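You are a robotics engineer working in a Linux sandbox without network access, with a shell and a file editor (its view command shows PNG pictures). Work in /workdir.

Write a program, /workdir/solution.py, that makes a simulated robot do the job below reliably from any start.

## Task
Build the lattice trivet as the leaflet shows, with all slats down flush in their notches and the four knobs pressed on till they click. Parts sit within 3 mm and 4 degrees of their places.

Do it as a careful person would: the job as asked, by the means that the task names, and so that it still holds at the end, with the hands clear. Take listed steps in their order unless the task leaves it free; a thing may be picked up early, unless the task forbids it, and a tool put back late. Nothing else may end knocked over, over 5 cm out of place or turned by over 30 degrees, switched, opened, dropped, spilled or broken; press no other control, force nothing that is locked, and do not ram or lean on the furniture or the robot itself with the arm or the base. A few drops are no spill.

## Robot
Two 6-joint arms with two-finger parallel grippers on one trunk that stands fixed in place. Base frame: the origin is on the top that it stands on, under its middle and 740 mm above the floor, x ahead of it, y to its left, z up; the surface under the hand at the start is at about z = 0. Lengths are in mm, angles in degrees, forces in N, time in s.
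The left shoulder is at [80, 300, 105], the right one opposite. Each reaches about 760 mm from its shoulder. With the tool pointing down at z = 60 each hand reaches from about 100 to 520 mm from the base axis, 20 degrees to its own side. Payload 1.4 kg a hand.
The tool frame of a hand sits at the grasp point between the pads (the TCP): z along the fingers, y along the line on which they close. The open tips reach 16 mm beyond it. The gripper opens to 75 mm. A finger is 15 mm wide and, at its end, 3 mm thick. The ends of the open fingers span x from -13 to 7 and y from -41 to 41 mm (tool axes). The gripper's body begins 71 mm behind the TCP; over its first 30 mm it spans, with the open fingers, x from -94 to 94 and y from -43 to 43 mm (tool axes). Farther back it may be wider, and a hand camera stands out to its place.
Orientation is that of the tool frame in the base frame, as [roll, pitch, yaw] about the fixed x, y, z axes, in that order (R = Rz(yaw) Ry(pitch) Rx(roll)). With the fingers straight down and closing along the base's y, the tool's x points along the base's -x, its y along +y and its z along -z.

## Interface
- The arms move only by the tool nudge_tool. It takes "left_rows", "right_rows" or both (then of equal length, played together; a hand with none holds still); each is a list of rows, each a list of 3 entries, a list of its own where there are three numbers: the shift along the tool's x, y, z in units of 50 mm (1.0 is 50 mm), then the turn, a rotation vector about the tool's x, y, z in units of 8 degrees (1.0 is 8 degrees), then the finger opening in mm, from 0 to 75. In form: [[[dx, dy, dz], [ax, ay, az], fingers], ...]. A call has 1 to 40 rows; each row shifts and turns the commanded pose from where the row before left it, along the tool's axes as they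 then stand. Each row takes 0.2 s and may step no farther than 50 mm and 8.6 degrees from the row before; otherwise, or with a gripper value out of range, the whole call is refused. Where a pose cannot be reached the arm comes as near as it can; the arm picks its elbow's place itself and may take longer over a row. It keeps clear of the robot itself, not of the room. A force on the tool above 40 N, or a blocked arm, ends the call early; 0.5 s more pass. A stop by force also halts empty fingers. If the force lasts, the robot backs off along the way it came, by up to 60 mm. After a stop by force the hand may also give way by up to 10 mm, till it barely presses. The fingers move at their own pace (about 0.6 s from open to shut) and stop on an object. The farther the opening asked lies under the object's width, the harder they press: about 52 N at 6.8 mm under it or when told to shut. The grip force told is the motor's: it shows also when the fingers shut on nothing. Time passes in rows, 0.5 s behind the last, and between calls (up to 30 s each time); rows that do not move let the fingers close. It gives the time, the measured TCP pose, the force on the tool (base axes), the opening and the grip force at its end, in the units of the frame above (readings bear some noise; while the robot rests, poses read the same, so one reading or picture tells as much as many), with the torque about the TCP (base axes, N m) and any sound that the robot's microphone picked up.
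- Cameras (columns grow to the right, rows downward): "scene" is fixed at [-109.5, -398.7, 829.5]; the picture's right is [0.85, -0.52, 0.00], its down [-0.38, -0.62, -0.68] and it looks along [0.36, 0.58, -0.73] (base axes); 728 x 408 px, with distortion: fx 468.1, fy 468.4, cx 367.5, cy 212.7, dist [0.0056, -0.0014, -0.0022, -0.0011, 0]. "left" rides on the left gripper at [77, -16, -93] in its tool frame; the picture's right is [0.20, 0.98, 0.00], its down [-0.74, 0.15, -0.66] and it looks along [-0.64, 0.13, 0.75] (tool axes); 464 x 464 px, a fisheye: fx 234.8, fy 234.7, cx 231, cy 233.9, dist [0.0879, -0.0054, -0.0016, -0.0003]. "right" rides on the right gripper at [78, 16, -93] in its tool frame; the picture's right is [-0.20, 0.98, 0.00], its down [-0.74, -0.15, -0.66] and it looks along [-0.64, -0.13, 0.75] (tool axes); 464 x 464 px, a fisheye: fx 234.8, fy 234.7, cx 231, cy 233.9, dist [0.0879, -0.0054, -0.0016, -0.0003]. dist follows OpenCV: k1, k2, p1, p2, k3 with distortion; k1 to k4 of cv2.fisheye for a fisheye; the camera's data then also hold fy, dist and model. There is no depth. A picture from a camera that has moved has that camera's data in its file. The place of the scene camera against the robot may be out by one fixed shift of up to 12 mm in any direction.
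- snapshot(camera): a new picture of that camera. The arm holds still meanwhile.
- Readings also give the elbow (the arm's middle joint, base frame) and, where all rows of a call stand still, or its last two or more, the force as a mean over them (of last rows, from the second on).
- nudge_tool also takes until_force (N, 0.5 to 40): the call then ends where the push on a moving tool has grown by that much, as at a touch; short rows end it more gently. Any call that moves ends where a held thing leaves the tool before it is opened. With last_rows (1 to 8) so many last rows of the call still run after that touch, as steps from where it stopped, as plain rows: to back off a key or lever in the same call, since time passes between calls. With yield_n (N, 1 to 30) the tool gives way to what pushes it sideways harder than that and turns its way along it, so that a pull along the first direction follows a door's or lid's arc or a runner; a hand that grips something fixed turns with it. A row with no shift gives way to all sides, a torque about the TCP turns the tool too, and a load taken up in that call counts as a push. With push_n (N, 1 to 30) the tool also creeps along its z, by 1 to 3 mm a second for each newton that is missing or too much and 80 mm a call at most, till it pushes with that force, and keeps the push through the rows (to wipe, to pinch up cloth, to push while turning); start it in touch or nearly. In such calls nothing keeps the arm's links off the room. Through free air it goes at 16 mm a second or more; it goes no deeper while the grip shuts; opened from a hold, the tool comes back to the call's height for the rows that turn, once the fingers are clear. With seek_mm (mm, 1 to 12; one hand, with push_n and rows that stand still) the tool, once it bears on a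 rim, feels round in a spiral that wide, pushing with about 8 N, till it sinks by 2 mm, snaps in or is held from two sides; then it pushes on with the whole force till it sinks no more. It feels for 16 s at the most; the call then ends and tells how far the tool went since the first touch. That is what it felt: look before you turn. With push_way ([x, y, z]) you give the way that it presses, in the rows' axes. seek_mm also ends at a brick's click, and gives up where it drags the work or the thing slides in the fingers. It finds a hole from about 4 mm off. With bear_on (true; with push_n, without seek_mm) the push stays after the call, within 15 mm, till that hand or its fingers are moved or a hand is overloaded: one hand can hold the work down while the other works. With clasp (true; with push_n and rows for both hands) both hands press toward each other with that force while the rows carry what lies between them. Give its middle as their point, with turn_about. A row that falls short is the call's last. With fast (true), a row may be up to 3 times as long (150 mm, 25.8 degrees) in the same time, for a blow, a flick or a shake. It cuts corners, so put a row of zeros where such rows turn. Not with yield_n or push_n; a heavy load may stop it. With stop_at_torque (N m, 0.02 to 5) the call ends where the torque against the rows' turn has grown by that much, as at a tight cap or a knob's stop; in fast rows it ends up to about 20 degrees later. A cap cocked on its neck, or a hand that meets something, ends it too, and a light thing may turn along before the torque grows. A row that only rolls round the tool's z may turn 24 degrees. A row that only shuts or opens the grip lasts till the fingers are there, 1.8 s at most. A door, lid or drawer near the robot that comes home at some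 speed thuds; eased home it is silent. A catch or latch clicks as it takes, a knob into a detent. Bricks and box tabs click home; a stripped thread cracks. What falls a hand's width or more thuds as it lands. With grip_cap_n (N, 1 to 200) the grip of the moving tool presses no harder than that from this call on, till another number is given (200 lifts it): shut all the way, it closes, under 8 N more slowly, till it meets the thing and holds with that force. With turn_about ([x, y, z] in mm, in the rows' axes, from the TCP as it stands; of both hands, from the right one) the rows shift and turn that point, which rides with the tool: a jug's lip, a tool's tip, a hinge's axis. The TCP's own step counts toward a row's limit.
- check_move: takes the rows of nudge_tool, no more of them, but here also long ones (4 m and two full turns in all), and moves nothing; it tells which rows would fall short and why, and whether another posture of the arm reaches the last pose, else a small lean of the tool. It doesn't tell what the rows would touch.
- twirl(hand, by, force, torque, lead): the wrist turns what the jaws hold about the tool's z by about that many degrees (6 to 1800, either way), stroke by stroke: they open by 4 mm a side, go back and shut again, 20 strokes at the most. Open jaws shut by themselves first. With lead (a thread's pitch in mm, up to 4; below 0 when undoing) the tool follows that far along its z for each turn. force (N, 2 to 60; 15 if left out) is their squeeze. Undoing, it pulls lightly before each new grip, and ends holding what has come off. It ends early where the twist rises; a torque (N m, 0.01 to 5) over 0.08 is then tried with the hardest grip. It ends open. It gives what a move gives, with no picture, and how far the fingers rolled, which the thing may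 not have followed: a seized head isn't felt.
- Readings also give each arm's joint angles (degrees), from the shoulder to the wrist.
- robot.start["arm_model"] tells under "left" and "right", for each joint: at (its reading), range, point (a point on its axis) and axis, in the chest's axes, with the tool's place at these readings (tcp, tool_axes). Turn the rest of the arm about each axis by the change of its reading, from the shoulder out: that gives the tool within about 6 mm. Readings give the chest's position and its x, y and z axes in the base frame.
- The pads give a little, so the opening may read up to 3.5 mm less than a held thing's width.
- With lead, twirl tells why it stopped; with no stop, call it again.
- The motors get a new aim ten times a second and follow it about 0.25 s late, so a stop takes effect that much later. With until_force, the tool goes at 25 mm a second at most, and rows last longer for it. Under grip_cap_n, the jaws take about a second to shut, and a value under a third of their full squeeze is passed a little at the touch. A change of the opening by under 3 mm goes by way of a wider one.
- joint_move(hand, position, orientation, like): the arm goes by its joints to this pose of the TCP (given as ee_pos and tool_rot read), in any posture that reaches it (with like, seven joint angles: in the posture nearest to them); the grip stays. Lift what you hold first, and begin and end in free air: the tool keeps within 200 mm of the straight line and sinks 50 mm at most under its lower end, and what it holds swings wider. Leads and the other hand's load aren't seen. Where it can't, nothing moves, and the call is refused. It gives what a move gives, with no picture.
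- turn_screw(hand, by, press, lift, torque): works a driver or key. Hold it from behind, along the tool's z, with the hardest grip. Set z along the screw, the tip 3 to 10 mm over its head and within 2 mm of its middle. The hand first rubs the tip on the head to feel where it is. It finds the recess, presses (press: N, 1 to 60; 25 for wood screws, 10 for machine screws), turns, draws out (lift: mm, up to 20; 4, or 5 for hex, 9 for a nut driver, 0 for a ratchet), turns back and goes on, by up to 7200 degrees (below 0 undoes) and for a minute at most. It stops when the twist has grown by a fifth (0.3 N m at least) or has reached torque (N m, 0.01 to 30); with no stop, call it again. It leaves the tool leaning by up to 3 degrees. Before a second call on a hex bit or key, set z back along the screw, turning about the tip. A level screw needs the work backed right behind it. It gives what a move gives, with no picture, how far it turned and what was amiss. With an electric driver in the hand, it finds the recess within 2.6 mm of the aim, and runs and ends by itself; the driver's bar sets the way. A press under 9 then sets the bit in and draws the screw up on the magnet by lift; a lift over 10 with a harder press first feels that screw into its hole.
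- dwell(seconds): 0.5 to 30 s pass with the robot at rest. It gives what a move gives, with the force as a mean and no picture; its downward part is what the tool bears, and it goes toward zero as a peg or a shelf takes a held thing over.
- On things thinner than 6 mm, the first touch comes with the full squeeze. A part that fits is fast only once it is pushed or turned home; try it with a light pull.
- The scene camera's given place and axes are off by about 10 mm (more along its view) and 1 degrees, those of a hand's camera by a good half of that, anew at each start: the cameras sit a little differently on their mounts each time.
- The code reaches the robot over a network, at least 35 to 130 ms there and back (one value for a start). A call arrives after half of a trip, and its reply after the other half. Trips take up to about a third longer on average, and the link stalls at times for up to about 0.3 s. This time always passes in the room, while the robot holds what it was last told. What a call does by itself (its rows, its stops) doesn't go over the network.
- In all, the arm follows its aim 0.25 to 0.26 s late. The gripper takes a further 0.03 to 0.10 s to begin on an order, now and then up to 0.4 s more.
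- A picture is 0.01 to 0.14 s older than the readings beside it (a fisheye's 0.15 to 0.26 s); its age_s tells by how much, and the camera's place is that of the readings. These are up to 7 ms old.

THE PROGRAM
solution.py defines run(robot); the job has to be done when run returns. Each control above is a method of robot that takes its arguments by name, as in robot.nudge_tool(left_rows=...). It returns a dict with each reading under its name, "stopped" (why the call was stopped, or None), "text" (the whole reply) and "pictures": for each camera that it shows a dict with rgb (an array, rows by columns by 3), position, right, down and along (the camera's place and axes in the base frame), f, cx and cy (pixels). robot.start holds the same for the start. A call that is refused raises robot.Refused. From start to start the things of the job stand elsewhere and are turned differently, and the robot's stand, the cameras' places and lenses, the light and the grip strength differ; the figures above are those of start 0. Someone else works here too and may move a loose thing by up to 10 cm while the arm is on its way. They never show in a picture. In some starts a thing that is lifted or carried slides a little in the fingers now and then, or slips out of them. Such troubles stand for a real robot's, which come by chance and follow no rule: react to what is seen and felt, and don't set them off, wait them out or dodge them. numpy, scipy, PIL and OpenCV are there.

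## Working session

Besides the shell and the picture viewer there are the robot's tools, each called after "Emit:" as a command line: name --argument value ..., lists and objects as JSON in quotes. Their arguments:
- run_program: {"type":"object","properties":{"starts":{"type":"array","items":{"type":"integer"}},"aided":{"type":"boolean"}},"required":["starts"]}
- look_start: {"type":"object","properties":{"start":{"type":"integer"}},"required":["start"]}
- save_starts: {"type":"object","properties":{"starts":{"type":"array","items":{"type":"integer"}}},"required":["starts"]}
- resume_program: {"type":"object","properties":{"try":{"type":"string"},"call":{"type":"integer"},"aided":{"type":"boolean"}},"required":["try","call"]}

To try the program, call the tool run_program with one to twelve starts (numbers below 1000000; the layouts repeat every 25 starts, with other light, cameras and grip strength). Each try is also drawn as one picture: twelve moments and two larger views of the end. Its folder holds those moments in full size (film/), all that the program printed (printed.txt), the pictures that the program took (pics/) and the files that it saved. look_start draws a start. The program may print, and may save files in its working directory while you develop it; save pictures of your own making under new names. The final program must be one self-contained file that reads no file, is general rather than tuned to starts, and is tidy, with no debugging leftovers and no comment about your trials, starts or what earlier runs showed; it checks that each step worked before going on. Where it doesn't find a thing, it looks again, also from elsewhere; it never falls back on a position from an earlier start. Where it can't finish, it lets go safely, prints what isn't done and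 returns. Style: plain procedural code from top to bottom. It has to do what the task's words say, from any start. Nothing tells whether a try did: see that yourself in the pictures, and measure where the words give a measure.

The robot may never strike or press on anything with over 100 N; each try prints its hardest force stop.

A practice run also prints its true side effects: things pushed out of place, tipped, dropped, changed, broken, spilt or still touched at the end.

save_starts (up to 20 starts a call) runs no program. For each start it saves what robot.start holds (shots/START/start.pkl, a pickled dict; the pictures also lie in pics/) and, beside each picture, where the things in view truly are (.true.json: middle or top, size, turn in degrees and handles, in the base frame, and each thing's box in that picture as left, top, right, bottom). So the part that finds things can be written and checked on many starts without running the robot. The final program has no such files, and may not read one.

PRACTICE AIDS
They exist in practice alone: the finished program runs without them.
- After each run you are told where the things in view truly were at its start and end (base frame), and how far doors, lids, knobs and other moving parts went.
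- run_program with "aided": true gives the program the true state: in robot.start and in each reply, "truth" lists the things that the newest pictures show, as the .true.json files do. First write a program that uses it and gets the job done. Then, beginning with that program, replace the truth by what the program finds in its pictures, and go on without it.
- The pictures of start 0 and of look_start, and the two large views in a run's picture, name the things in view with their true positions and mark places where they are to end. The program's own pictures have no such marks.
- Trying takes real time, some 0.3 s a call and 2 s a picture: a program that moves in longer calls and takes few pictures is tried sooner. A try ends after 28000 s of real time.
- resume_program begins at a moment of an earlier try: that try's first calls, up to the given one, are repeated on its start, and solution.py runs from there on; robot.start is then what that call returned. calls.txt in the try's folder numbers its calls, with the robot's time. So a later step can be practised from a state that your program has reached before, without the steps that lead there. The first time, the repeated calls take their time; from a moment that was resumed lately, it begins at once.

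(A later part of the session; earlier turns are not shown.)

```bash
cd /workdir; cat dev/p6_plan.py; cat dev/p4_move.py
```

```text
# ---------------------------------------------------------------- keeping clear

def hand_points(arm, opening):
    """Points on the fingers, the gripper's body and the camera, in the tool's axes."""
    fingers = [np.column_stack([x, side * y, FINGER_Z]) for side in (-1, 1)
               for x in (0 * FINGER_Z + FINGER_FRONT, FINGER_BACK)
               for y in (0 * FINGER_Z + opening / 2, FINGER_THICKNESS + opening / 2)]
    camera = grid(*[[-14, 14]] * 3) @ arm['given camera'][:3, :3].T + CAMERA_PLACE[arm['name']]
    body = grid([-94, -60, -25, 7], [-43, 0, 43], [-71, -101])
    return np.vstack([*fingers, camera, body, [[50, 0, -125], [25, 0, -150]]])


def spheres(arm, q, opening, load=None):
    """Middles and radii of spheres that cover the hand, its load, the wrist and the forearm."""
    points = hand_points(arm, opening)
    if load:
        half = LENGTH[load['kind']] / 2
        points = np.vstack([points, apply(load['pose'], grid(np.linspace(-half, half, 11), [-6, 6], [0, SLAT_HEIGHT]))])
    moves = links(arm, q)
    motor = arm['point'][4] + np.array([[-35], [-5], [25]]) * arm['axis'][4]
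    middles = [apply(moves[..., 5, :, :] @ arm['tool'], points), apply(moves[..., 3, :, :], motor),
               apply(moves[..., 2, :, :], np.linspace(arm['point'][2], arm['point'][3], 6))]
    return np.concatenate(middles, -2), np.r_[[0] * len(points), [35] * 3, [40] * 6]


def other_arm(cell, arm):
    return cell['right' if arm['name'] == 'left' else 'left']


def tall_boxes(cell, arm):
    """What stands around, each as a pose, a box's low and high corner and the distance to keep from it.

    While one arm works, the other one is folded, unless it holds out a slat.
    """
    other = other_arm(cell, arm)
    hand = tool_pose(other, other['goal'] if other['load'] else FOLDED)
    upright = [(np.eye(4), 20, 62), (np.eye(4), 900, 36), (pose(other['point'][0] * [1, 1, 0]), 400, 75)]
    boxes = [(cell['leaflet'] @ SHEET, *LEAFLET_BOX, 8), (hand, [-94, -61, -260], [94, 61, TIP], 20)]
    boxes += [(foot, [0, 0, 0], [0, 0, height], radius) for foot, height, radius in upright]
    return boxes + [part_box(other['load']['kind'], hand @ other['load']['pose'], 8)] if other['load'] else boxes


def roaming_boxes(cell, arm):
    """The same with all that lies far behind the leaflet, where a wall may stand."""
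    return tall_boxes(cell, arm) + [(cell['leaflet'], [LEAFLET_DEPTH, -2000, 0], [2000, 2000, 2000], 0)]


def part_box(kind, T, margin):
    half = LENGTH[kind] / 2
    if kind == 'knob':
        return T, [0, 0, half], [0, 0, half], half + margin
    return T, [-half, -SLAT_WIDTH / 2, 0], [half, SLAT_WIDTH / 2, SLAT_HEIGHT], margin


def low_boxes(cell, parts, margin, frame=True):
    """Such boxes for the table and what lies on it."""
    boxes = [(np.eye(4), [-2000, -2000, -100], [2000, 2000, 0], margin)]
    boxes += [(pose(cell[name]['point'][0] * [1, 1, 0]), *BASE_PLATE, margin) for name in ('left', 'right')]
    if frame:
        boxes += [(cell['frame'], [-FRAME_LENGTH / 2, -FRAME_WIDTH / 2, 0],
                   [FRAME_LENGTH / 2, FRAME_WIDTH / 2, trivet_height(cell)], margin)]
    return boxes + [part_box(part['kind'], part['pose'], margin) for part in parts]


def trivet_height(cell):
    return RAIL_HEIGHT + (KNOB_HEIGHT if any(kind == 'knob' for kind, _ in cell['built']) else PIN_HEIGHT)


def clearance(arm, q, opening, boxes, load=None):
    """For the arm itself and for each box, how much farther off the hand and its load keep than they have to."""
    middles, radii = spheres(arm, q, opening, load)
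    middles = np.swapaxes(middles, -1, -2).copy()
    shoulder = pose(arm['point'][0] * [1, 1, 0], q[..., :1] * arm['axis'][0])
    rooms = []
    for T, low, high, margin in [(shoulder, [-30, -20, 0], [50, 20, 150], 4), *boxes]:
        into = inv(T @ pose(np.add(high, low) / 2))
        beyond = abs(into[..., :3, :3] @ middles + into[..., :3, 3:]) - np.subtract(high, low)[:, None] / 2
        away = np.sqrt(np.square(beyond.clip(0)).sum(-2)) + beyond.max(-2).clip(None, 0)
        rooms.append((away - radii).min(-1) - margin)
    return np.stack([np.minimum(rooms[0], own_room(arm, q)), *rooms[1:]], -1)


def in_reach(arm, path):
    """Whether the robot itself agrees to a path."""
    picked = np.unique(np.linspace(0, len(path) - 1, 40).round().astype(int))
    rows = rows_for(arm, tool_pose(arm, motor_angles(arm, path[picked])))
    return 'short' not in arm['robot'].check_move(**{arm['name'] + '_rows': rows})['text']


def detours(arm, ends):
    """Postures by way of which a move may go: first some nearer to the arm's base, then some that are drawn by lot."""
    vias = []
    for end in tool_pose(arm, ends):
        azimuth = bearing(arm, end[:3, 3])
        roll = wrap(yaw_of(end) + 180 - azimuth)
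        heights = [end[2, 3] + 20 * bool(arm['load']), 125]
        vias += list(grid([azimuth, azimuth - 20, azimuth + 20], [215, 285], heights, [roll, roll / 2]))
    yield polar_pose(arm, *np.transpose(vias))
    yield tool_pose(arm, np.random.default_rng(0).normal(np.linspace(*ends, 80), [12, 20, 25, 25, 25, 30]))


def travel(cell, arm, T, then=None):
    """Takes the tool to pose T on the shortest free way. then must be in reach from there."""
    arm['sent to'], tall = [T], roaming_boxes(cell, arm)
    boxes = tall + low_boxes(cell, cell['parts'], 8)
    stops, opening = np.array([arm['goal'], solve(arm, T)[0]]), max(arm['width'], arm['opening'])
    wanted = np.r_[20, [12] * len(tall), [0] * (len(boxes) - len(tall))]
    least = np.minimum(wanted, clearance(arm, stops, opening, boxes, arm['load']).min(0) - 2)

    def clear(q):
        return (clearance(arm, q, opening, boxes, arm['load']) >= least).all(-1)

    @cache
    def leg(a, b):
        path = swing(arm, stops[a], stops[b])
        return path if clear(path).all() else None

    for vias in detours(arm, stops):
        q, spare = solve(arm, vias)
        stops = np.vstack([stops, q[(spare > 2) & clear(q)]])
        lengths = 25 + abs(stops[:, None] - stops).max(-1)
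        ways = [(0, *between, 1) for count in range(3) for between in permutations(range(2, len(stops)), count)]
        ways.sort(key=lambda way: lengths[way[:-1], way[1:]].sum())
        free = (way for way in ways if all(leg(*step) is not None for step in sorted(pairwise(way), key=min)))
        for way in islice(free, 8):
            path = np.vstack([leg(a, b) for a, b in pairwise(way)])
            if in_reach(arm, path if then is None else np.vstack([path, straight(arm, [T, then])])):
                return follow(arm, path)
    raise Trouble('there is no free way')


# ---------------------------------------------------------------- choosing grips

GRIP_HEIGHT = {'long': 12.5, 'pale': 18, 'red': 18, 'knob': 9.3}
GAPE = {'long': 28, 'pale': 28, 'red': 28, 'knob': 38}
RELAY_COST, STAY_BONUS = 25, 5
CARRY_HEIGHT = 68
MEETING_ROOM, DRAWS = ([190, -150, 110], [400, 100, 270]), 40000
DRAWN_BACK = pose([0, 0, -55])


def raised(T, height):
    return pose([0, 0, height]) @ T


def tips_height(T):
    return apply(T, [[FINGER_FRONT, 0, TIP], [FINGER_BACK[0], 0, TIP]])[:, 2].min()


def eased(arm, T):
    """Tool pose T, shifted a little inwards if it lies at the end of the arm's reach, or outwards if close to the arm."""
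    outwards = (T[..., :3, 3] - arm['point'][0]) * [1, 1, 0]
    far, (q, spare) = norm(outwards, axis=-1), solve(arm, T)
    shift = 2 * np.where(far > 350, -(5 - spare).clip(0, 12), (14 - own_room(arm, q)).clip(0, 12))
    return pose(outwards * (shift / far)[..., None]) @ T


def over(arm, T, grip):
    """The tool pose that carries a part over pose T, high enough to clear the frame even if it sags in the fingers."""
    return eased(arm, raised(T @ grip, CARRY_HEIGHT - T[..., 2, 3].mean()))


def grips_for(kind, final):
    """Tool poses in a part's axes, and what each costs. Only the final ones let the part be put into the frame."""
    leans, tilts, height = np.arange(-15, 26 if kind == 'knob' else 16, 5), [0], GRIP_HEIGHT[kind]
    offsets = {'long': {-19: 0, 19: 6}, 'knob': {0: 0}}.get(kind, {-35: 0, 1: 15})
    if not final and kind == 'knob':
        leans = np.arange(-51, 21, 3)
    elif not final:
        leans, tilts, height = np.arange(-52, 21, 8), np.arange(-24, 25, 8), 12
        offsets = {x: abs(x) / 10 for x in ([-100, -57, -19, 19, 57, 100] if kind == 'long' else [-80, -40, 0, 40, 80])}
    x, lean, tilt = grid(list(offsets), leans, tilts).T
    nil, steep = 0 * x, np.clip(-lean / 45, 0, 1)
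    upright, flat = ([1.5, 0, 12], [2.5, 0, 11]) if kind == 'knob' else ([-2.5, 0, 9], [1, 0, 11.5])
    pad = upright + steep[:, None] * np.subtract(flat, upright)
    grips = (pose(np.column_stack([x, nil, nil + height]), np.column_stack([tilt, nil, nil])) @ DOWN
             @ pose(turn=np.column_stack([nil, lean, nil])) @ inv(pose(pad)))
    return grips, np.array([offsets[offset] for offset in x]) + abs(lean) / 2 + tilt ** 2 / 12


def between_pads(kind, T):
    """The pose that the pads leave to a part which lay at T in the tool's axes before they closed."""
    pad = apply(inv(T), [[0, 0, 9]])[0, 0]
    middle = pose(KNOB_MIDDLE if kind == 'knob' else [pad, 0, SLAT_HEIGHT / 2])
    T = T @ middle
    turn = np.degrees(np.cross(T[:3, 1], [0, 1, 0])) * (kind != 'knob')
    return pose(T[:3, 3] * [1, 0, 1], turn) @ pose(turn=gap(T)[3:]) @ inv(middle)


def holds(cell, arm, kind, T, grips, low):
    """The ways to hold a part at pose T: for each grip the cost of the best one, and the part's pose that goes with it.

    A slat is the same after half a turn, and a knob after any.
    """
    turned = T @ pose(turn=grid([0], [0], np.arange(0, 360, 6 if kind == 'knob' else 180)))
    tools = turned[:, None] @ grips
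    (q, nearly, above), spare = solve(arm, np.array([tools, raised(tools, 26), over(arm, turned[:, None], grips)]))
    costs, able = np.full(tools.shape[:2], np.inf), spare.min(0) > 2
    if able.any():
        q, above, spare = q[able], above[able], (spare + [[[0]], [[0]], [[4]]]).min(0)
        room = clearance(arm, np.array([q, nearly[able], above]), GAPE[kind], tall_boxes(cell, arm)).min(0)
        near = clearance(arm, q, GAPE[kind], low)[:, 1:].min(-1)
        cost = (12 - spare[able]).clip(0) + (20 - room[:, 1:].min(-1)).clip(0)
        cost += (25 - room[:, 0]).clip(0) + 4 * (8 - room[:, 0]).clip(0)
        cost += 2 * (2 - near).clip(0) + abs(q[:, 5]) / 40
        cost += np.interp(abs(above - arm['goal']).max(-1), [8, 12, 240], [-STAY_BONUS, 0, 4])
        for unlucky in arm['unlucky']:
            cost += 15 * (norm(gap(tools[able], unlucky) * [1, 1, 0, 1, 1, 1], axis=-1) < 25)
        costs[able] = np.where((room.min(-1) < 0) | (near < -3), np.inf, cost)
    return costs.min(0), turned[costs.argmin(0)]


def best_grip(cell, arm, part, grips, costs):
    """The cheapest way to take a part, with costs added for the grips."""
    low = low_boxes(cell, [other for other in cell['parts'] if other is not part], 1, part['pose'][2, 3] < 4)
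    cost, poses = holds(cell, arm, part['kind'], part['pose'], grips, low)
    best = np.argmin(cost + costs)
    return {'arm': arm, 'part': part, 'pose': poses[best], 'grip': grips[best], 'cost': (cost + costs)[best]}


def final_grips(cell, kind, place):
    """The grips with which a part can go to its place, and what they cost there."""
    grips, costs = grips_for(kind, True)
    return grips, costs + holds(cell, cell['left'], kind, cell['frame'] @ place, grips, low_boxes(cell, [], 1, False))[0]


def free_spots(cell, kind, near):
    """Poses for a part on bare table within easy reach, the nearest to a pose first."""
    azimuth, radius, turn = grid(np.arange(-75, 106, 6), np.arange(200, 441, 40),
                                 [0] if kind == 'knob' else [0, -30, 30, -60, 60]).T
    spots = polar_pose(cell['left'], azimuth, radius, 0, turn) @ DOWN
    bare = (cell['map'][..., CHANNEL['table']] > .6) & ~footprint(cell['frame'], FRAME_LENGTH / 2, FRAME_WIDTH / 2)
    room = cv2.distanceTransform(bare.astype(np.uint8), cv2.DIST_L2, 3) * CELL
    spines = apply(spots, grid(np.linspace(-.5, .5, 11) * LENGTH[kind], [0], [0]))
    free = look_up(room, (spines - MAP[0, 0])[..., 1::-1] / CELL).min(1) > 24
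    spots = spots[free & in_work_area(cell, spots[:, :3, 3], 70)]
    return spots[np.argsort(norm(spots[:, :2, 3] - near[:2, 3], axis=1))]


def plan_put_down(cell, arm, load, place):
    """A spot for a held part from which the left hand can take it again for its place; None if there is none."""
    kind, grip = load['kind'], inv(load['pose'])
    grips, costs = final_grips(cell, kind, place)
    least, best, jutting = np.inf, None, max(0, -apply(grip, hand_points(arm, GAPE[kind]))[:, 2].min())
    for spot in free_spots(cell, kind, arm['pose'] @ load['pose']):
        (cost,), (T,) = holds(cell, arm, kind, raised(spot, jutting), grip[None], low_boxes(cell, cell['parts'], 1))
        if cost < least:
            again = best_grip(cell, cell['left'], {'kind': kind, 'pose': spot}, grips, costs - min(costs.min(), 1e3))
            if cost + min(again['cost'], 100) < least:
                least, best = cost + min(again['cost'], 100), T
        if least < 20:
            break
    return best


def plan_fetch(cell, kind, place, parts):
    """Which of the parts to take, with which arm and grip; None if none can be taken.

    A part that lies badly has to be laid elsewhere first. A fallen slat is taken at one end, to be handed over.
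    """
    def bias(arm, part, grips):
        if 'seen by' not in part:
            return 40 * max(.8 - part['match'], 0)
        return -20 * (part['seen by'] == arm['name']) - abs(grips[:, 0, 3]) * (part['roll'] != 0) / 2

    def plans_for(arm, grips, costs, final):
        return [dict(best_grip(cell, arm, part, grips, costs + bias(arm, part, grips)), final=final)
                for part in parts if part['kind'] == kind and not (final and part['roll'])]

    grips, costs = final_grips(cell, kind, place)
    plans = plans_for(cell['left'], grips, costs - min(costs.min(), 1e3), True)
    grips, costs = grips_for(kind, False)
    plans += plans_for(cell['left'], grips, costs + RELAY_COST, False)
    plans += plans_for(cell['right'], grips, costs + RELAY_COST + 8, False)
    for plan in sorted(plans, key=lambda plan: plan['cost']):
        load = {'kind': kind, 'pose': between_pads(kind, inv(plan['grip']))}
        if plan['cost'] < np.inf and (plan['final'] or plan_put_down(cell, plan['arm'], load, place) is not None):
            return plan
    return None


def plan_hand_over(cell, giver):
    """Tool poses at which the other hand takes the held slat from its true top, and how the slat then sits in that hand.

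    Of many poses of the slat between the arms, the one is chosen that leaves both hands the most room.
    """
    load, arms, random = giver['load'], (giver, other_arm(cell, giver)), np.random.default_rng(0)
    held = load['pose'] @ lying(load['roll'])
    free_end = np.copysign(LENGTH[load['kind']] / 2 - 22, -inv(held)[0, 3])
    grips = (pose([free_end, 0, 7], random.choice([0, 180], (DRAWS, 1)) * [0, 0, 1]) @ DOWN
             @ pose(turn=random.uniform(-30, 15, (DRAWS, 1)) * [0, 1, 0]) @ pose([2.5, 0, -9]))
    slats = pose(random.uniform(*MEETING_ROOM, (DRAWS, 3)), Rotation.random(DRAWS, random).as_rotvec(degrees=True))
    tools = np.array([slats @ inv(held), slats @ grips])
    angles, spares = zip(*[solve(arm, np.array([T, T @ DRAWN_BACK])) for arm, T in zip(arms, tools)])
    able = np.min(spares, (0, 1)) > 3
    rooms, covers = [2 * np.min(spares, (0, 1))[able]], []
    for arm, q in zip(arms, angles):
        boxes = tall_boxes(dict(cell, **{giver['name']: dict(giver, load=None)}), arm) + low_boxes(cell, [], 20)
        rooms.append(clearance(arm, q[:, able], 50, boxes, arm['load']).min((0, -1)))
        covers.append(spheres(arm, q[0, able], 50))
    (a, a_radii), (b, b_radii) = covers
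    room = np.min([*rooms, (norm(a[:, :, None] - b[:, None], axis=-1) - a_radii[:, None] - b_radii).min((1, 2))], 0)
    if not (room > 5).any():
        raise Trouble('there is no room to hand the slat over')
    best = np.flatnonzero(able)[np.argmax(room)]
    return *tools[:, best], inv(grips[best])
# ---------------------------------------------------------------- moving

def rows_for(arm, aims):
    steps = gap(inv(np.concatenate([[arm['aim']], aims[:-1]])) @ aims).round(5)
    return [[list(step[:3] / 50), list(step[3:] / 8), float(arm['opening'])] for step in steps]


def send(arm, angles):
    """Plays a row for each set of motor angles, or several where one would be too long."""
    angles = np.array([solve(arm, arm['aim'])[0], *angles])
    steps = gap(tool_pose(arm, angles[1:]), tool_pose(arm, angles[:-1]))
    pieces = np.maximum(norm(steps[:, :3], axis=1) // 47, norm(steps[:, 3:], axis=1) // 8.2).astype(int) + 1
    aims = tool_pose(arm, np.vstack([np.linspace(a, b, count + 1)[1:] for (a, b), count in zip(pairwise(angles), pieces)]))
    rows = rows_for(arm, aims)
    for first in range(0, len(rows), 40):
        reply = arm['robot'].nudge_tool(**{arm['name'] + '_rows': rows[first:first + 40]})
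        arm['aim'] = aims[first:first + 40][-1]
        take_reading(arm, reply)
        if reply['stopped'] or 'out of reach' in reply['text']:
            arm['goal'] = arm['q']
            anchor(arm)
            raise Trouble('the move was cut short: %s' % (reply['stopped'] or 'out of reach'))
    return reply


def anchor(arm):
    """Rows are relative, so their errors add up: this ties the robot's aim to the arm's goal again."""
    angles = motor_angles(arm, arm['goal'])
    arm['aim'] = tool_pose(arm, angles)
    with suppress(arm['robot'].Refused):
        take_reading(arm, arm['robot'].joint_move(
            hand=arm['name'], position=list(arm['aim'][:3, 3] - arm['shift']), like=list(np.insert(angles, 2, 0)),
            orientation=list(Rotation.from_matrix(arm['aim'][:3, :3]).as_euler('xyz', degrees=True))))


def follow(arm, path, free=True):
    """Runs through true joint angles, leading each joint by the lag that its friction causes.

    A move through free air also teaches how large that lag is.
    """
    path = np.array(path)
    steps = np.diff(path, axis=0, prepend=[arm['goal']])
    way = np.clip(steps / .04, -1, 1)
    angles = motor_angles(arm, path)
    led = (angles + way * np.where(way > 0, arm['lag'][0], arm['lag'][1])).clip(*arm['range'].T)
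    arm['goal'] = path[-1]
    reply = send(arm, [*led, led[-1], led[-1], led[-1], angles[-1]])
    if free:
        short = (angles[-1] - arm['read q']) * way[-1] * (abs(steps[-4:].sum(0)) > .6)
        lesson = np.interp(short, [-2, -.7, .7, 2], [-1.2, -.25, .25, 1.2])
        arm['lag'] = np.clip(arm['lag'] + lesson * [way[-1] > 0, way[-1] < 0], -2.5, 3.5)
    return reply


def swing(arm, a, b):
    """Joint angles for the rows of a move from a to b by the joints, if possible with the height changing evenly.

    A load goes in an arch, so that it clears everything even if it slides in the fingers on the way.
    """
    poses = tool_pose(arm, np.linspace(a, b, 12))
    steps = gap(poses[1:], poses[:-1])
    length = 11 * max(norm(steps[:, :3], axis=1).max(), 5.7 * norm(steps[:, 3:], axis=1).max())
    count = int(length / 40) + 5
    pace = np.minimum(1, np.minimum(np.arange(1, count + 1) / 3, np.arange(count, 0, -1) / 5))
    parts = np.cumsum(pace) / pace.sum()
    path = a + parts[:, None] * (b - a)
    between, even = tool_pose(arm, path), np.interp(parts, [0, 1], poses[[0, -1], 2, 3])
    for top in (120, 110, 100, 0) if arm['load'] else (0,):
        between[:, 2, 3] = even + np.minimum(top - even, .4 * length * np.minimum(parts, 1 - parts)).clip(0)
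        arched, spare = solve(arm, between)
        if spare.min() >= 0 and abs(arched - path).max() < 20:
            return arched
    return path


def straight(arm, poses, pace=8, slack=1):
    """Joint angles for the rows of straight moves through tool poses, which may lie out of reach by slack."""
    between = []
    for begin, end in pairwise(poses):
        way = gap(end, begin)
        parts = np.linspace(0, 1, int(max(norm(way[:3]) / pace, norm(way[3:]) / 3, 2)) + 2)[1:, None] * way
        between.append(pose(parts[:, :3] + begin[:3, 3], parts[:, 3:]) @ pose(turn=gap(begin)[3:]))
    path, spare = solve(arm, np.concatenate(between))
    if spare.min() < -slack:
        raise Trouble('a pose is out of reach')
    return path


def move(arm, poses, pace=8, free=True, slack=1):
    return follow(arm, straight(arm, [tool_pose(arm, arm['goal']), *poses], pace, slack), free)


def run_up(arm, T):
    """Arrives at tool pose T from above with every joint sliding, which stick and slip spoil least."""
    path = straight(arm, [tool_pose(arm, arm['goal']), T], 12)
    q = path[-1]
    J = jacobian(arm, q)
    ways = grid([1], [1], *[[-1, 1]] * 4) * [1.1, 1.1 + 6 / abs(J[2, 1]), 1.1, 1.1, 1.1, 1.1]
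    moved = ways @ J.T
    tight = (4 - own_room(arm, np.array([q - 1.7 * ways, q + .6 * ways])).min(0)).clip(0)
    way = ways[np.argmin(norm(moved[:, :2], axis=1) + 2 * norm(moved[:, 3:], axis=1) + moved[:, 2] / 2 + 3 * tight)]
    back = path - np.linspace(0, 1, len(path))[:, None].clip(.6) * way
    follow(arm, [*back, *np.linspace(q - way, q, 5)[1:]])


def set_fingers(arm, opening):
    arm['opening'] = opening
    send(arm, [motor_angles(arm, arm['goal'])] * 3)
```

```bash
cd /workdir; cat dev/p8_run.py; cat dev/p1_geom.py
```

```text
# ---------------------------------------------------------------- the job

JOBS = ([('long', level(0, y, 0, SEAT_HEIGHT)) for y in LONG_SLOTS]
        + [('pale', level(x, 0, 90, SEAT_HEIGHT)) for x in SHORT_SLOTS[::2]]
        + [('red', level(x, 0, 90, SEAT_HEIGHT)) for x in SHORT_SLOTS[1::2]]
        + [('knob', level(x, y, 0, RAIL_HEIGHT)) for x, y in PINS])
ATTEMPTS = 14


def set_up(robot):
    """Finds the leaflet in the first pictures and draws both hands away from it."""
    cell = {'left': make_arm(robot, 'left'), 'right': make_arm(robot, 'right'), 'frame': np.eye(4),
            'parts': [], 'built': [], 'duds': [], 'fallen': set(),
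            'map': np.zeros(MAP.shape[:2] + (len(COLOURS),), np.float32), 'weight': np.zeros(MAP.shape[:2] + (1,))}
    cell['leaflet'] = find_leaflet([make_view(picture, cell.get(name)) for name, picture in robot.start['pictures'].items()])
    for arm in (cell['right'], cell['left']):
        tcp = arm['pose'][:3, 3]
        azimuth = bearing(arm, tcp)
        near = polar_pose(arm, azimuth, min(distance(arm, tcp), 260), max(tcp[2], 150), wrap(yaw_of(arm['pose']) + 180 - azimuth))
        with suppress(Trouble):
            follow(arm, swing(arm, arm['goal'], solve(arm, near)[0]))
    return cell


def free_hands(cell, place):
    """Lifts the hands clear and lays down what they hold."""
    for arm in (cell['left'], cell['right']):
        if arm['load'] and not holding(arm):
            cell['fallen'].add(arm['load']['kind'])
            arm['load'] = None
        if arm['load']:
            rise(cell, arm)
            put_down(cell, arm, place)
        elif arm['opening'] == 0 or arm['pose'][2, 3] < 120:
            let_go(cell, arm)
            look(cell, arm)


def build(cell, kind, place):
    """Brings one part to its place and checks it there. Tells whether that worked."""
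    arm, left_there, trouble = cell['left'], False, None
    for attempt in range(ATTEMPTS):
        try:
            if trouble:
                left_there &= not holding(arm)
                free_hands(cell, place)
            if isinstance(trouble, Lost) or not arm['known'] or (trouble and attempt % 3 == 0):
                survey(cell, arm)
                if not left_there and kind not in [part['kind'] for part in cell['parts']]:
                    survey(cell, cell['right'])
            trouble = None
            if not left_there:
                if not arm['load']:
                    fetch(cell, kind, place)
                turned = carry_over(cell, place)
                left_there = kind != 'knob'
                (fit_knob if kind == 'knob' else fit_slat)(cell, turned)
                left_there = True
                let_go(cell, arm)
            if kind == 'knob' or inspect(cell, kind, place):
                cell['built'].append((kind, place))
                arm['unlucky'] = []
                return True
            left_there = False
        except (Trouble, arm['robot'].Refused) as error:
            trouble = error
            print('%s part: %s' % (kind, trouble))
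            for hand in (arm, cell['right']):
                hand['unlucky'], hand['sent to'] = hand['unlucky'] + hand['sent to'], []
    return False


def withdraw(cell, arm):
    """Folds an arm away. What it still holds is set down right where it is."""
    if arm['load']:
        T = tool_pose(arm, arm['goal'])
        part = T @ arm['load']['pose']
        over_frame = (abs((inv(cell['frame']) @ part)[:2, 3]) < [FRAME_LENGTH / 2, FRAME_WIDTH / 2]).all()
        with suppress(Trouble):
            move(arm, [raised(T, RAIL_HEIGHT * over_frame - part[2, 3])], 5, False, 30)
        let_go(cell, arm)
    fold(cell, arm)


def run(robot):
    cell = set_up(robot)
    for kind, place in JOBS:
        if not build(cell, kind, place):
            break
    with suppress(Trouble, robot.Refused):
        free_hands(cell, place)
    for arm in (cell['left'], cell['right']):
        with suppress(Trouble, robot.Refused):
            withdraw(cell, arm)
    with suppress(Trouble, robot.Refused):
        review(cell)
    missing = ['%d %s' % (count, kind) for kind, count in parts_left(cell).items() if count]
    print('Not done, parts not in place: ' + ', '.join(missing) if missing else 'The trivet is built.')
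"""Builds the lattice trivet: four long slats, three pale and two red short slats, four corner knobs.

Lengths are in mm and angles in degrees. A pose is a 4 x 4 matrix; most helpers also take stacks of them.
A slat's own x runs along it, and the origin of every part lies under its middle.
"""
from contextlib import suppress
from functools import cache
from itertools import islice, pairwise, permutations

import cv2
import numpy as np
from numpy.linalg import inv, norm
from scipy.optimize import least_squares
from scipy.spatial import KDTree
from scipy.spatial.transform import Rotation

FRAME_LENGTH, FRAME_WIDTH, RAIL_WIDTH, RAIL_HEIGHT = 250, 200, 18, 28
SLAT_WIDTH, SLAT_HEIGHT, NOTCH_WIDTH, CHAMFER = 12, 20, 12.8, 1.2
SEAT_HEIGHT, PIN_HEIGHT, KNOB_HEIGHT = 8, 8, 22
KNOB_AXES, KNOB_MIDDLE = np.array([10.7, 10.7, 13.1]), np.array([0., 0, 9])
LONG_SLOTS = np.array([-54., -18, 18, 54])
SHORT_SLOTS = np.array([-76., -38, 0, 38, 76])
PINS = np.array([[114., 91], [114, -91], [-114, -91], [-114, 91]])
END_RAIL, SIDE_RAIL = (FRAME_LENGTH - RAIL_WIDTH) / 2, (FRAME_WIDTH - RAIL_WIDTH) / 2
LENGTH = {'long': 250, 'pale': 200, 'red': 200, 'knob': 22}
COUNT = {'long': 4, 'pale': 3, 'red': 2, 'knob': 4}
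LEAFLET_WIDTH, LEAFLET_HEIGHT, LEAFLET_DEPTH, LEAFLET_LEAN = 420, 297, 190, 27


class Trouble(Exception):
    """A step did not work out."""


class Lost(Trouble):
    """A thing is not where it was seen last."""


# ---------------------------------------------------------------- poses

def pose(shift=(0, 0, 0), turn=(0, 0, 0)):
    """The pose with this place and this rotation vector."""
    shift, turn = np.asarray(shift, float), np.asarray(turn, float)
    T = np.zeros(np.broadcast_shapes(shift.shape, turn.shape)[:-1] + (4, 4))
    matrices = Rotation.from_rotvec(np.radians(turn.reshape(-1, 3))).as_matrix()
    T[..., :3, :3] = matrices.reshape(turn.shape[:-1] + (3, 3))
    T[..., :3, 3] = shift
    T[..., 3, 3] = 1
    return T


def pose_of_axes(position, axes):
    return pose(position, np.degrees(Rotation.from_matrix(np.transpose(axes)).as_rotvec()))


def level(x, y, yaw, z=0):
    return pose([x, y, z], [0, 0, yaw])


def yaw_of(T):
    return np.degrees(np.arctan2(T[..., 1, 0], T[..., 0, 0]))


def wrap(angle, period=360):
    return (angle + period / 2) % period - period / 2


def apply(T, points):
    return np.asarray(points, float) @ np.swapaxes(T[..., :3, :3], -1, -2) + T[..., None, :3, 3]


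def gap(A, B=np.eye(4)):
    """The shift and the rotation vector that lead from pose B to pose A."""
    turn = A[..., :3, :3] @ np.swapaxes(B[..., :3, :3], -1, -2)
    vector = Rotation.from_matrix(turn.reshape(-1, 3, 3)).as_rotvec().reshape(turn.shape[:-1])
    return np.concatenate([A[..., :3, 3] - B[..., :3, 3], np.degrees(vector)], -1)


def grid(*axes):
    return np.stack(np.meshgrid(*axes, indexing='ij'), -1).reshape(-1, len(axes)).astype(float)


DOWN = pose(turn=[0, 180, 0])
HALF_TURN = pose(turn=[0, 0, 180])
```

```bash
cd /workdir; cat dev/p5_find.py; cat dev/t72.py
```

```text
# ---------------------------------------------------------------- finding things

CELL, WORK_RADIUS = 2.5, 540
MAP = np.stack(np.meshgrid(np.arange(-100, 830, CELL), np.arange(-400, 800, CELL), 0, indexing='ij'), -1)[:, :, 0]
SHEET = pose(turn=[0, LEAFLET_LEAN, 0])
MAST_FOOT = np.array([[-50, -50, 0], [50, 50, 70]])
KNOB_BOX = np.array([[-11, -11, 0], [11, 11, KNOB_HEIGHT]])
LEAFLET_BOX = np.array([[0, -LEAFLET_WIDTH / 2, 0], [120, LEAFLET_WIDTH / 2, LEAFLET_HEIGHT]])


def make_view(picture, arm=None):
    view = dict(picture, pose=given_camera(picture), arm=arm)
    if arm:
        view['opening'], view['read q'] = arm['width'], arm['read q']
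    develop(view)
    return view


def develop(view):
    """Works out what depends on the calibration."""
    arm = view['arm']
    view['open'] = open_pixels(view, arm['camera'], view['opening']) if arm else open_pixels(view)
    view['classes'], view['bright'] = colour_classes(view)
    if arm:
        view['pose'] = camera_pose(view, arm['errors'])


def camera_pose(view, errors):
    arm = view['arm']
    return tool_pose(arm, view['read q'] + joint_errors(arm, view['read q'], errors)) @ arm['camera']


def pixels_of(view, points):
    return project(view, apply(inv(view['pose']), points))


def find_leaflet(views):
    """The pose of the middle of the leaflet's lower edge, x pointing behind it: white inside its rim, not outside."""
    def rim(inset):
        half, top = LEAFLET_WIDTH / 2 - inset, LEAFLET_HEIGHT - inset
        return np.vstack([grid([0], np.linspace(-half, half, 9), [inset, top]),
                          grid([0], [-half, half], np.linspace(inset, top, 6)[1:-1])])

    def score(places, margin):
        points = apply(SHEET, np.vstack([rim(margin), rim(-margin)]))
        sunk = points[:, 2] < 0
        points[sunk] = points[sunk] * [0, 1, 0] - [margin, 0, 0]
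        points = apply(pose(places * [1, 1, 0], places * [0, 0, 1]), points)
        total = 0
        for view, white in zip(views, whites):
            inner, outer = np.split(look_up(blurred(white, margin / 8), pixels_of(view, points)), 2, 1)
            total = total + (inner - outer).sum(1)
        return total

    whites = [view['classes'][..., CHANNEL['knob']] * np.clip(view['bright'] * 4 + 1.2, 0, 1) for view in views]
    places = grid(np.arange(200, 760, 24), np.arange(-400, 700, 30), np.arange(-84, 85, 7))
    places = places[np.argsort(-score(places, 22))[:12]]
    places = (places[:, None] + grid(*[np.arange(-12, 13, 6)] * 2, np.arange(-4, 5, 2))).reshape(-1, 3)
    places = places[np.argmax(score(places, 10))] + grid(*[np.arange(-8, 9, 2)] * 2, np.arange(-3, 3.1, .75))
    return level(*places[np.argmax(score(places, 6))])


def add_to_map(cell, view, fresh=True):
    """Lays a view onto the map, which holds the colour classes as seen from above.

    A thing stands where its colour shows both low and high over the table. Steep views count most, and a fresh one
    outweighs the older ones.
    """
    eye = view['pose'][:3, 3]
    weight = np.clip((eye[2] - SLAT_HEIGHT / 2) / norm(eye - MAP, axis=-1), 0, 1) ** 4
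    seen = weight > 2e-3
    points, to_sheet = MAP[seen], inv(cell['leaflet'] @ SHEET)
    pixels = pixels_of(view, points + [[[0, 0, 6]], [[0, 0, 14]]])
    screens = [MAST_FOOT] + [BASE_PLATE + cell[name]['point'][0] * [1, 1, 0] for name in ('left', 'right')]
    screens += [KNOB_BOX + (cell['frame'] @ place)[:3, 3] for kind, place in cell['built'] if kind == 'knob']
    clear = look_up(view['open'], pixels).min(0) > .99
    clear[clear] = ~(hidden(points[clear], eye, np.array(screens) + [[-6], [6]]) | hidden(
        apply(to_sheet, points[clear]), (to_sheet @ view['pose'])[:3, 3], LEAFLET_BOX[None] + [[-6], [6]]))
    seen[seen], pixels = clear, pixels[:, clear]
    both = look_up(view['classes'], pixels)
    both[..., CHANNEL['knob']] *= np.clip(look_up(view['bright'], pixels) * 2 + 2.4, 0, 1)
    classes = both.min(0)
    classes[:, CHANNEL['table']] = both[..., CHANNEL['table']].max(0)
    new, old = weight[seen][:, None], cell['weight'][seen]
    if fresh:
        old = np.minimum(old, np.maximum(.03, .4 - 2 * new))
    cell['map'][seen] = (old * cell['map'][seen] + new * classes) / (old + new)
    cell['weight'][seen] = old + new


def redraw_map(cell, views, keep):
    """Lays views onto the map; what it showed before keeps no more than this weight."""
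    cell['weight'] = np.minimum(cell['weight'], keep)
    for view in views:
        add_to_map(cell, view, False)


def footprint(T, half_length, half_width):
    """The cells of the map inside a rectangle."""
    local = apply(inv(level(*T[:2, 3], yaw_of(T))), MAP)
    return (abs(local[..., 0]) < half_length) & (abs(local[..., 1]) < half_width)


def paint(cell, kind, T, there):
    """Notes on the map that a part has been put at pose T, or taken from there."""
    half = LENGTH[kind] / 2
    cell['map'][footprint(T, half + 6, 17 if kind == 'knob' else 14)] = np.eye(len(COLOURS))[CHANNEL['table']]
    if there:
        cells = footprint(T, half, half if kind == 'knob' else SLAT_WIDTH / 2)
        cell['map'][cells], cell['weight'][cells] = np.eye(len(COLOURS))[CHANNEL[kind]], .4


def best_matches(plane, template, size, yaws):
    """For each cell of a map, the best match of template(along, across) and its yaw."""
    offsets = np.arange(-(size // CELL), size // CELL + 1) * CELL
    x, y = np.meshgrid(offsets, offsets, indexing='ij')
    best, best_yaw = np.full(plane.shape, -1.), np.zeros(plane.shape)
    for yaw in yaws:
        c, s = np.cos(np.radians(yaw)), np.sin(np.radians(yaw))
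        kernel = template(abs(c * x + s * y), abs(c * y - s * x))
        match = cv2.filter2D(plane, -1, kernel / kernel.clip(0).sum(), borderType=cv2.BORDER_REPLICATE)
        best_yaw[match > best] = yaw
        best = np.maximum(best, match)
    return best, best_yaw


def find_frame(cell, turn=88, shift=2000):
    """Where the map shows the frame, which has turned and shifted by no more than this since it was seen last."""
    def rails(along, across):
        outward = np.maximum(along - END_RAIL, across - SIDE_RAIL)
        return 1.5 * (abs(outward) < 10) - .5 * (abs(outward) < 28)

    before = cell['frame']
    match, yaws = best_matches(cell['map'][..., CHANNEL['frame']], rails, 190, yaw_of(before) + np.arange(-turn, turn + 1, 4))
    best = np.unravel_index(np.argmax(match * footprint(before, shift, shift)), match.shape)
    return level(*MAP[best][:2], yaws[best])


def table_top(cell):
    """The cells of the map that lie well within the table's edges."""
    _, labels, stats, _ = cv2.connectedComponentsWithStats((cell['map'][..., CHANNEL['table']] > .7).astype(np.uint8))
    bare = (labels > 0) & (stats[labels, cv2.CC_STAT_AREA] > 1500)
    top = np.zeros(bare.shape, np.uint8)
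    if bare.any():
        cv2.fillConvexPoly(top, cv2.convexHull(cv2.findNonZero(bare.astype(np.uint8))), 1)
    return cv2.erode(top, np.ones((13, 13))) > 0


def in_work_area(cell, points, margin=0):
    return (norm(points - cell['frame'][:3, 3], axis=-1) < WORK_RADIUS - margin) & (points[..., 0] > margin)


def overlap(kind, A, B):
    """Whether two poses are too close together to be those of two parts."""
    a, b = apply(np.array([A, B]), grid(np.linspace(-.5, .5, 20) * LENGTH[kind], [0], [0]))[..., :2]
    return np.mean(norm(a[:, None] - b, axis=2).min(1) < 14) >= .25


def find_parts(cell, kind):
    """The loose parts of a kind that the map shows, the plainest first. One that was listed before may show faintly."""
    half = LENGTH[kind] / 2

    def slat(along, across):
        return 1.5 * (along < half) * (across < 6) - .5 * (along < half + 15) * (across < 16)

    def knob(along, across):
        return 1.15 * (np.hypot(along, across) < 9) - .15 * (np.hypot(along, across) < 30)

    plane = cell['map'][..., CHANNEL[kind]] - .3 * cell['map'][..., CHANNEL['table']]
    if kind == 'long':
        aside = ~footprint(cell['frame'], FRAME_LENGTH / 2 + 25, FRAME_WIDTH / 2 + 25)
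        plane = plane + .5 * cell['map'][..., CHANNEL['frame']] * aside
    plane[footprint(cell['frame'], FRAME_LENGTH / 2 + 3, FRAME_WIDTH / 2 + 3) | ~table_top(cell)] = -.3
    left, top, width, height = cv2.boundingRect((blurred(plane, 1) > .25).astype(np.uint8))
    window = np.s_[max(top - 8, 0):top + height + 8, max(left - 8, 0):left + width + 8]
    match, yaws = np.zeros((2,) + plane.shape)
    search_for = (knob, 30, [0]) if kind == 'knob' else (slat, half + 20, np.arange(0, 180, 2.5))
    match[window], yaws[window] = best_matches(plane[window], *search_for)
    match[blurred(cell['map'][..., CHANNEL['table']], 35 / CELL) < .2] = 0
    match[~in_work_area(cell, MAP) | footprint(cell['leaflet'] @ pose([90, 0, 0]), 102, LEAFLET_WIDTH / 2 + 15)] = 0
    for part in cell['parts']:
        near = footprint(part['pose'], 20, 8) & (part['kind'] == kind)
        match[near] = np.maximum(match[near], .35 + match[near] / 4)
    for dud in cell['duds']:
        match[footprint(dud, 25, 15)] = 0
    parts = []
    while match.max() > .4 and len(parts) < COUNT[kind] + 2:
        best = np.unravel_index(np.argmax(match), match.shape)
        T = level(*MAP[best][:2], yaws[best])
        if not any(overlap(kind, T, part['pose']) for part in parts):
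            parts.append({'kind': kind, 'pose': T, 'roll': 0, 'match': match[best]})
        match[footprint(T, half * .6 + 14, 16)] = 0
    return parts


def parts_left(cell):
    return {kind: count - sum(built == kind for built, _ in cell['built']) for kind, count in COUNT.items()}


def list_parts(cell):
    """Notes the loose parts that are left, of each kind no more than there can be."""
    cell['parts'] = [part for kind, count in parts_left(cell).items() if count for part in find_parts(cell, kind)[:count]]


def fit_colour(view, kind, T, spread, pivot):
    """Moves a pose in the camera's axes, along and about the pivot's axes, until the thing covers its colour."""
    eye = inv(T)[:3, 3]
    if kind == 'knob':
        rim = knob_outline(eye)[0] - KNOB_MIDDLE
        inside, outside = KNOB_MIDDLE + np.vstack([rim * .92, rim * .6]), KNOB_MIDDLE + np.vstack([rim * 1.08, rim * 1.3])
    else:
        boxes = (FRAME if kind == 'frame' else SHAPES[kind])['boxes']
        far, top = boxes[:, 1].max(0), boxes[:, 1, 2].max() - .5
        step = (4, 4) if kind == 'frame' else (2, 1.5)
        points = grid(*[np.arange(-far[i] - 14.3, far[i] + 15, step[i]) for i in (0, 1)], [top])
        covered = hidden(eye + (points - eye) * eye[2] / (eye[2] - top), eye, boxes)
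        inside = points[((points[:, None] > boxes[:, 0]) & (points[:, None] < boxes[:, 1])).all(2).any(1)]
        outside = points[~covered & ((abs(points[:, :2]) > far[:2] - RAIL_WIDTH - 15).any(1))]
    points, weights = apply(inv(pivot) @ T, np.vstack([inside, outside])), np.r_[[1] * len(inside), [-.5] * len(outside)]
    colour = 2 * view['classes'][..., CHANNEL[kind]] - view['open']
    planes = [blurred(colour, sigma) for sigma in (4, 2.5, 1.2)]
    some = np.random.default_rng(0).permutation(len(points))[:400]

    def score(draws, progress):
        moved = apply(pivot @ pose(draws[:, :3], draws[:, 3:]), points[some])
        return look_up(planes[int(progress * 3)], project(view, moved)) @ weights[some]
    change = search(score, spread, count=35 * np.count_nonzero(spread))
    return pivot @ pose(change[:3], change[3:]) @ inv(pivot) @ T


def fit_ends(view, kind, T):
    """Shifts a slat's pose in the camera's axes along the slat, until it ends where the bare table begins."""
    half, eye, middle = LENGTH[kind] / 2, inv(T)[:3, 3], SLAT_HEIGHT / 2
    x, shifts = np.arange(-2 * half - 20, 2 * half + 20), np.arange(-half, half + 1)
    pixels = project(view, apply(T, grid(x, [-3, 0, 3], [middle]))).reshape(-1, 3, 2)
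    classes, shown = look_up(view['classes'], pixels), look_up(view['open'], pixels).min(1)
    own, bare = classes[..., CHANNEL[kind]].max(1), classes[..., CHANNEL['table']].min(1)
    corners = grid([-half, half], [0, SLAT_HEIGHT])
    ends = eye[0] + (shifts[:, None] + corners[:, 0] - eye[0]) * (eye[2] - middle) / (eye[2] - corners[:, 1])
    covered = (x > ends.min(1, keepdims=True)) & (x < ends.max(1, keepdims=True))
    score = covered @ (shown * (.15 + .85 * own - 4 * bare)) - .1 * abs(shifts)
    return T @ pose([shifts[np.argmax(score)], 0, 0])


def overshoot(view, kind, T):
    """How far a slat's pose in the camera's axes reaches beyond its near end, which is the first sharp edge across its top."""
    way = np.sign(inv(T)[0, 3])
    back = way * np.arange(20, .5, -.5)
    pixels = project(view, apply(T, grid(way * LENGTH[kind] / 2 - back, [-2, 0, 2], [SLAT_HEIGHT]))).reshape(-1, 3, 2)
    colours = np.log(look_up(blurred(view['rgb'], .6), pixels).mean(1) + 8)
    steps = norm(colours[2:] - colours[:-2], axis=1) * look_up(view['open'], pixels).min()
    sharp = np.flatnonzero(steps[3:] - steps[:-3] > .25)
    return back[sharp[0] + 4] if len(sharp) else 0


def colour_share(view, kind, T):
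    """Which share of a thing's top shows its colour, and which share of that top is in the picture."""
    if kind == 'knob':
        points = (knob_outline(inv(T)[:3, 3])[0] + KNOB_MIDDLE) / 2
    else:
        boxes = (FRAME if kind == 'frame' else SHAPES[kind])['boxes']
        tops = boxes[boxes[:, 1, 2] == boxes[:, 1, 2].max()]
        points = np.vstack([low + (high - low) * grid(np.linspace(.15, .85, max(3, int(high[0] - low[0]) // 6)), [.3, .7], [1])
                            for low, high in tops])
    pixels = project(view, apply(T, points))
    seen = look_up(view['open'], pixels)
    return look_up(view['classes'][..., CHANNEL[kind]], pixels).sum() / (seen.sum() + 1e-6), seen.mean()


def measure(view, kind, T, doubt, rolls):
    """A loose part as a picture shows it, or None if it isn't near T, which may be off by about doubt.

    Of the rolls by which a slat may have fallen over, the one holds whose outline fits best.
    Seen from above, a knob merges with its shadow, so that its size tells nothing: then it keeps the height of T.
    """
    def merit(roll):
        _, hits, share = fits[roll]
        return hits * (1.3 - .3 / max(share, .01)) - 10 * (roll != 0)

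    T = inv(view['pose']) @ T
    if kind == 'knob':
        eye = inv(T)[:3, 3] - KNOB_MIDDLE
        spread = [10, 10, 4] if eye[2] < .68 * norm(eye) else [3, 3, .01]
        T = fit_colour(view, kind, T, [doubt, doubt, 0, 0, 0, 0], T)
        fits = {0: fit_outline(view, knob_outline, T, spread + [.001] * 3)}
    else:
        T = fit_ends(view, kind, fit_colour(view, kind, T, [0, doubt * .7, 0, 0, 0, doubt / 3], T))
        changes = grid(np.arange(-14, 15), np.arange(-3, 4), [-3, 0, 3], [0], [0], [0])
        fits = {roll: locate(view, part_outline(kind, roll), T, changes, [3, 3, 2, .5, .5, 1]) for roll in rolls}
    roll = max(fits, key=merit)
    T, hits, share = fits[roll]
    colour, seen = colour_share(view, kind, T)
    least_share, least_colour = (.2, max(.65 - share, .15)) if kind == 'knob' else (.35, np.clip(1 - share, .25, .4))
    good = hits > 12 and share > least_share and colour > least_colour and seen > .15
    return {'kind': kind, 'pose': view['pose'] @ T, 'roll': roll} if good else None


def trivet_shape(cell):
    return joined([FRAME] + [placed(SHAPES[kind], place) for kind, place in cell['built'] if kind != 'knob'])


def frame_in(view, outline, guess):
    """The frame's pose in the camera's axes if a view shows it well, though it may be far off the guess."""
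    T = inv(view['pose']) @ guess
    if look_up(view['open'], project(view, apply(T, FRAME['edges'][:, 0]))).mean() < .4:
        return None
    starts = T, fit_colour(view, 'frame', T, [8, 8, 8, 3, 3, 3], np.eye(4))
    T, hits, share = max((fit_outline(view, outline, start, [9, 9, 9, 3, 3, 3]) for start in starts), key=lambda fit: fit[2])
    return T if share > .6 and hits > 200 else None


def calibrate(cell, arm, views, frame, doubt):
    """Fits the arm's joint errors to views of the frame, whose pose is known within doubt, and gives a better pose."""
    def misses(x):
        gaps = np.array([gap(camera_pose(view, x[:9]), frame @ level(*x[9:]) @ inv(T)) for view, T in seen]) * [1, 1, 1, 3, 3, 3]
        return np.r_[(gaps / (1 + gaps ** 2 / 4) ** .25).ravel(), (x[:9] - arm['errors']) / spread, x[9:] / doubt]

    outline, best = outline_of(trivet_shape(cell), spacing=3), np.r_[arm['errors'], 0, 0, 0]
    spread = np.array([1, 2, 2, 2, 2, 2, 1.5, 1.5, 1.5]) / (4 if arm['known'] else 1)
    for _ in range(2):
        seen = [(view, T) for view in views if (T := frame_in(view, outline, frame @ level(*best[9:]))) is not None]
        if len(seen) < (2 if doubt > 10 and not arm['known'] else 1):
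            raise Lost('the %s camera does not show the frame' % arm['name'])
        best = least_squares(misses, best).x
        for view in views:
            view['pose'] = camera_pose(view, best[:9])
    angles = motor_angles(arm, arm['goal'])
    arm['errors'] = best[:9]
    arm['goal'] = angles + joint_errors(arm, angles)
    return frame @ level(*best[9:])
exec(open('dev/rl.py').read())
o,p=pickle.load(open('/tmp/held.pkl','rb'))
kinds=sys.argv[1].split(','); r=None; res={}
for e in p:
    if e['kind'] not in kinds: continue
    if e['kind']=='long' and e['id']%3: continue
    if r is None or r.d!='runs/'+e['run']: r=Run(e['run'])
    cell=[x for x in r.states if x['id']==e['id']][0]['cell']; view=r.view(e['id']); kind,place=e['kind'],e['place']
    f=r.fits[e['id']]; F=f[1] if f[1]['hits']>1.04*f[0]['hits'] else f[0]
    target=F['T']@place
    outline = part_outline(kind, cover=placed(trivet_shape(cell), inv(place).round()))
    S=[2, .3, 1, .3, .5, .15]
    for name,along in (('old',np.arange(-4,5)),('wide',np.arange(-14,15))):
        changes = grid(along, [0], np.arange(0, 15, 2), [0], np.arange(-4, 5), [0])
        T,hits,share=locate(view,outline,target,changes,S)
        m=gap(inv(target)@T)
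        res.setdefault((kind,name),[]).append((*(m[:3]-e['true']),share,colour_share(view,kind,T)[0],at_ends(kind,m)[1]*(e['true'][2]==0),'%s:%d'%(e['run'][-3:],e['id'])))
for k,v in res.items():
    a=np.array([x[:6] for x in v]); n=[x[6] for x in v]
    top=lambda c,sg:' '.join('%s(%.2f)'%(n[i],a[i,c]) for i in np.argsort(sg*abs(a[:,c]))[:3])
    print(k,len(a),'\n  along',top(0,-1),'| z',top(2,-1),'\n  share',top(3,1),'| colour',top(4,1),'| seated',top(5,-1))
```

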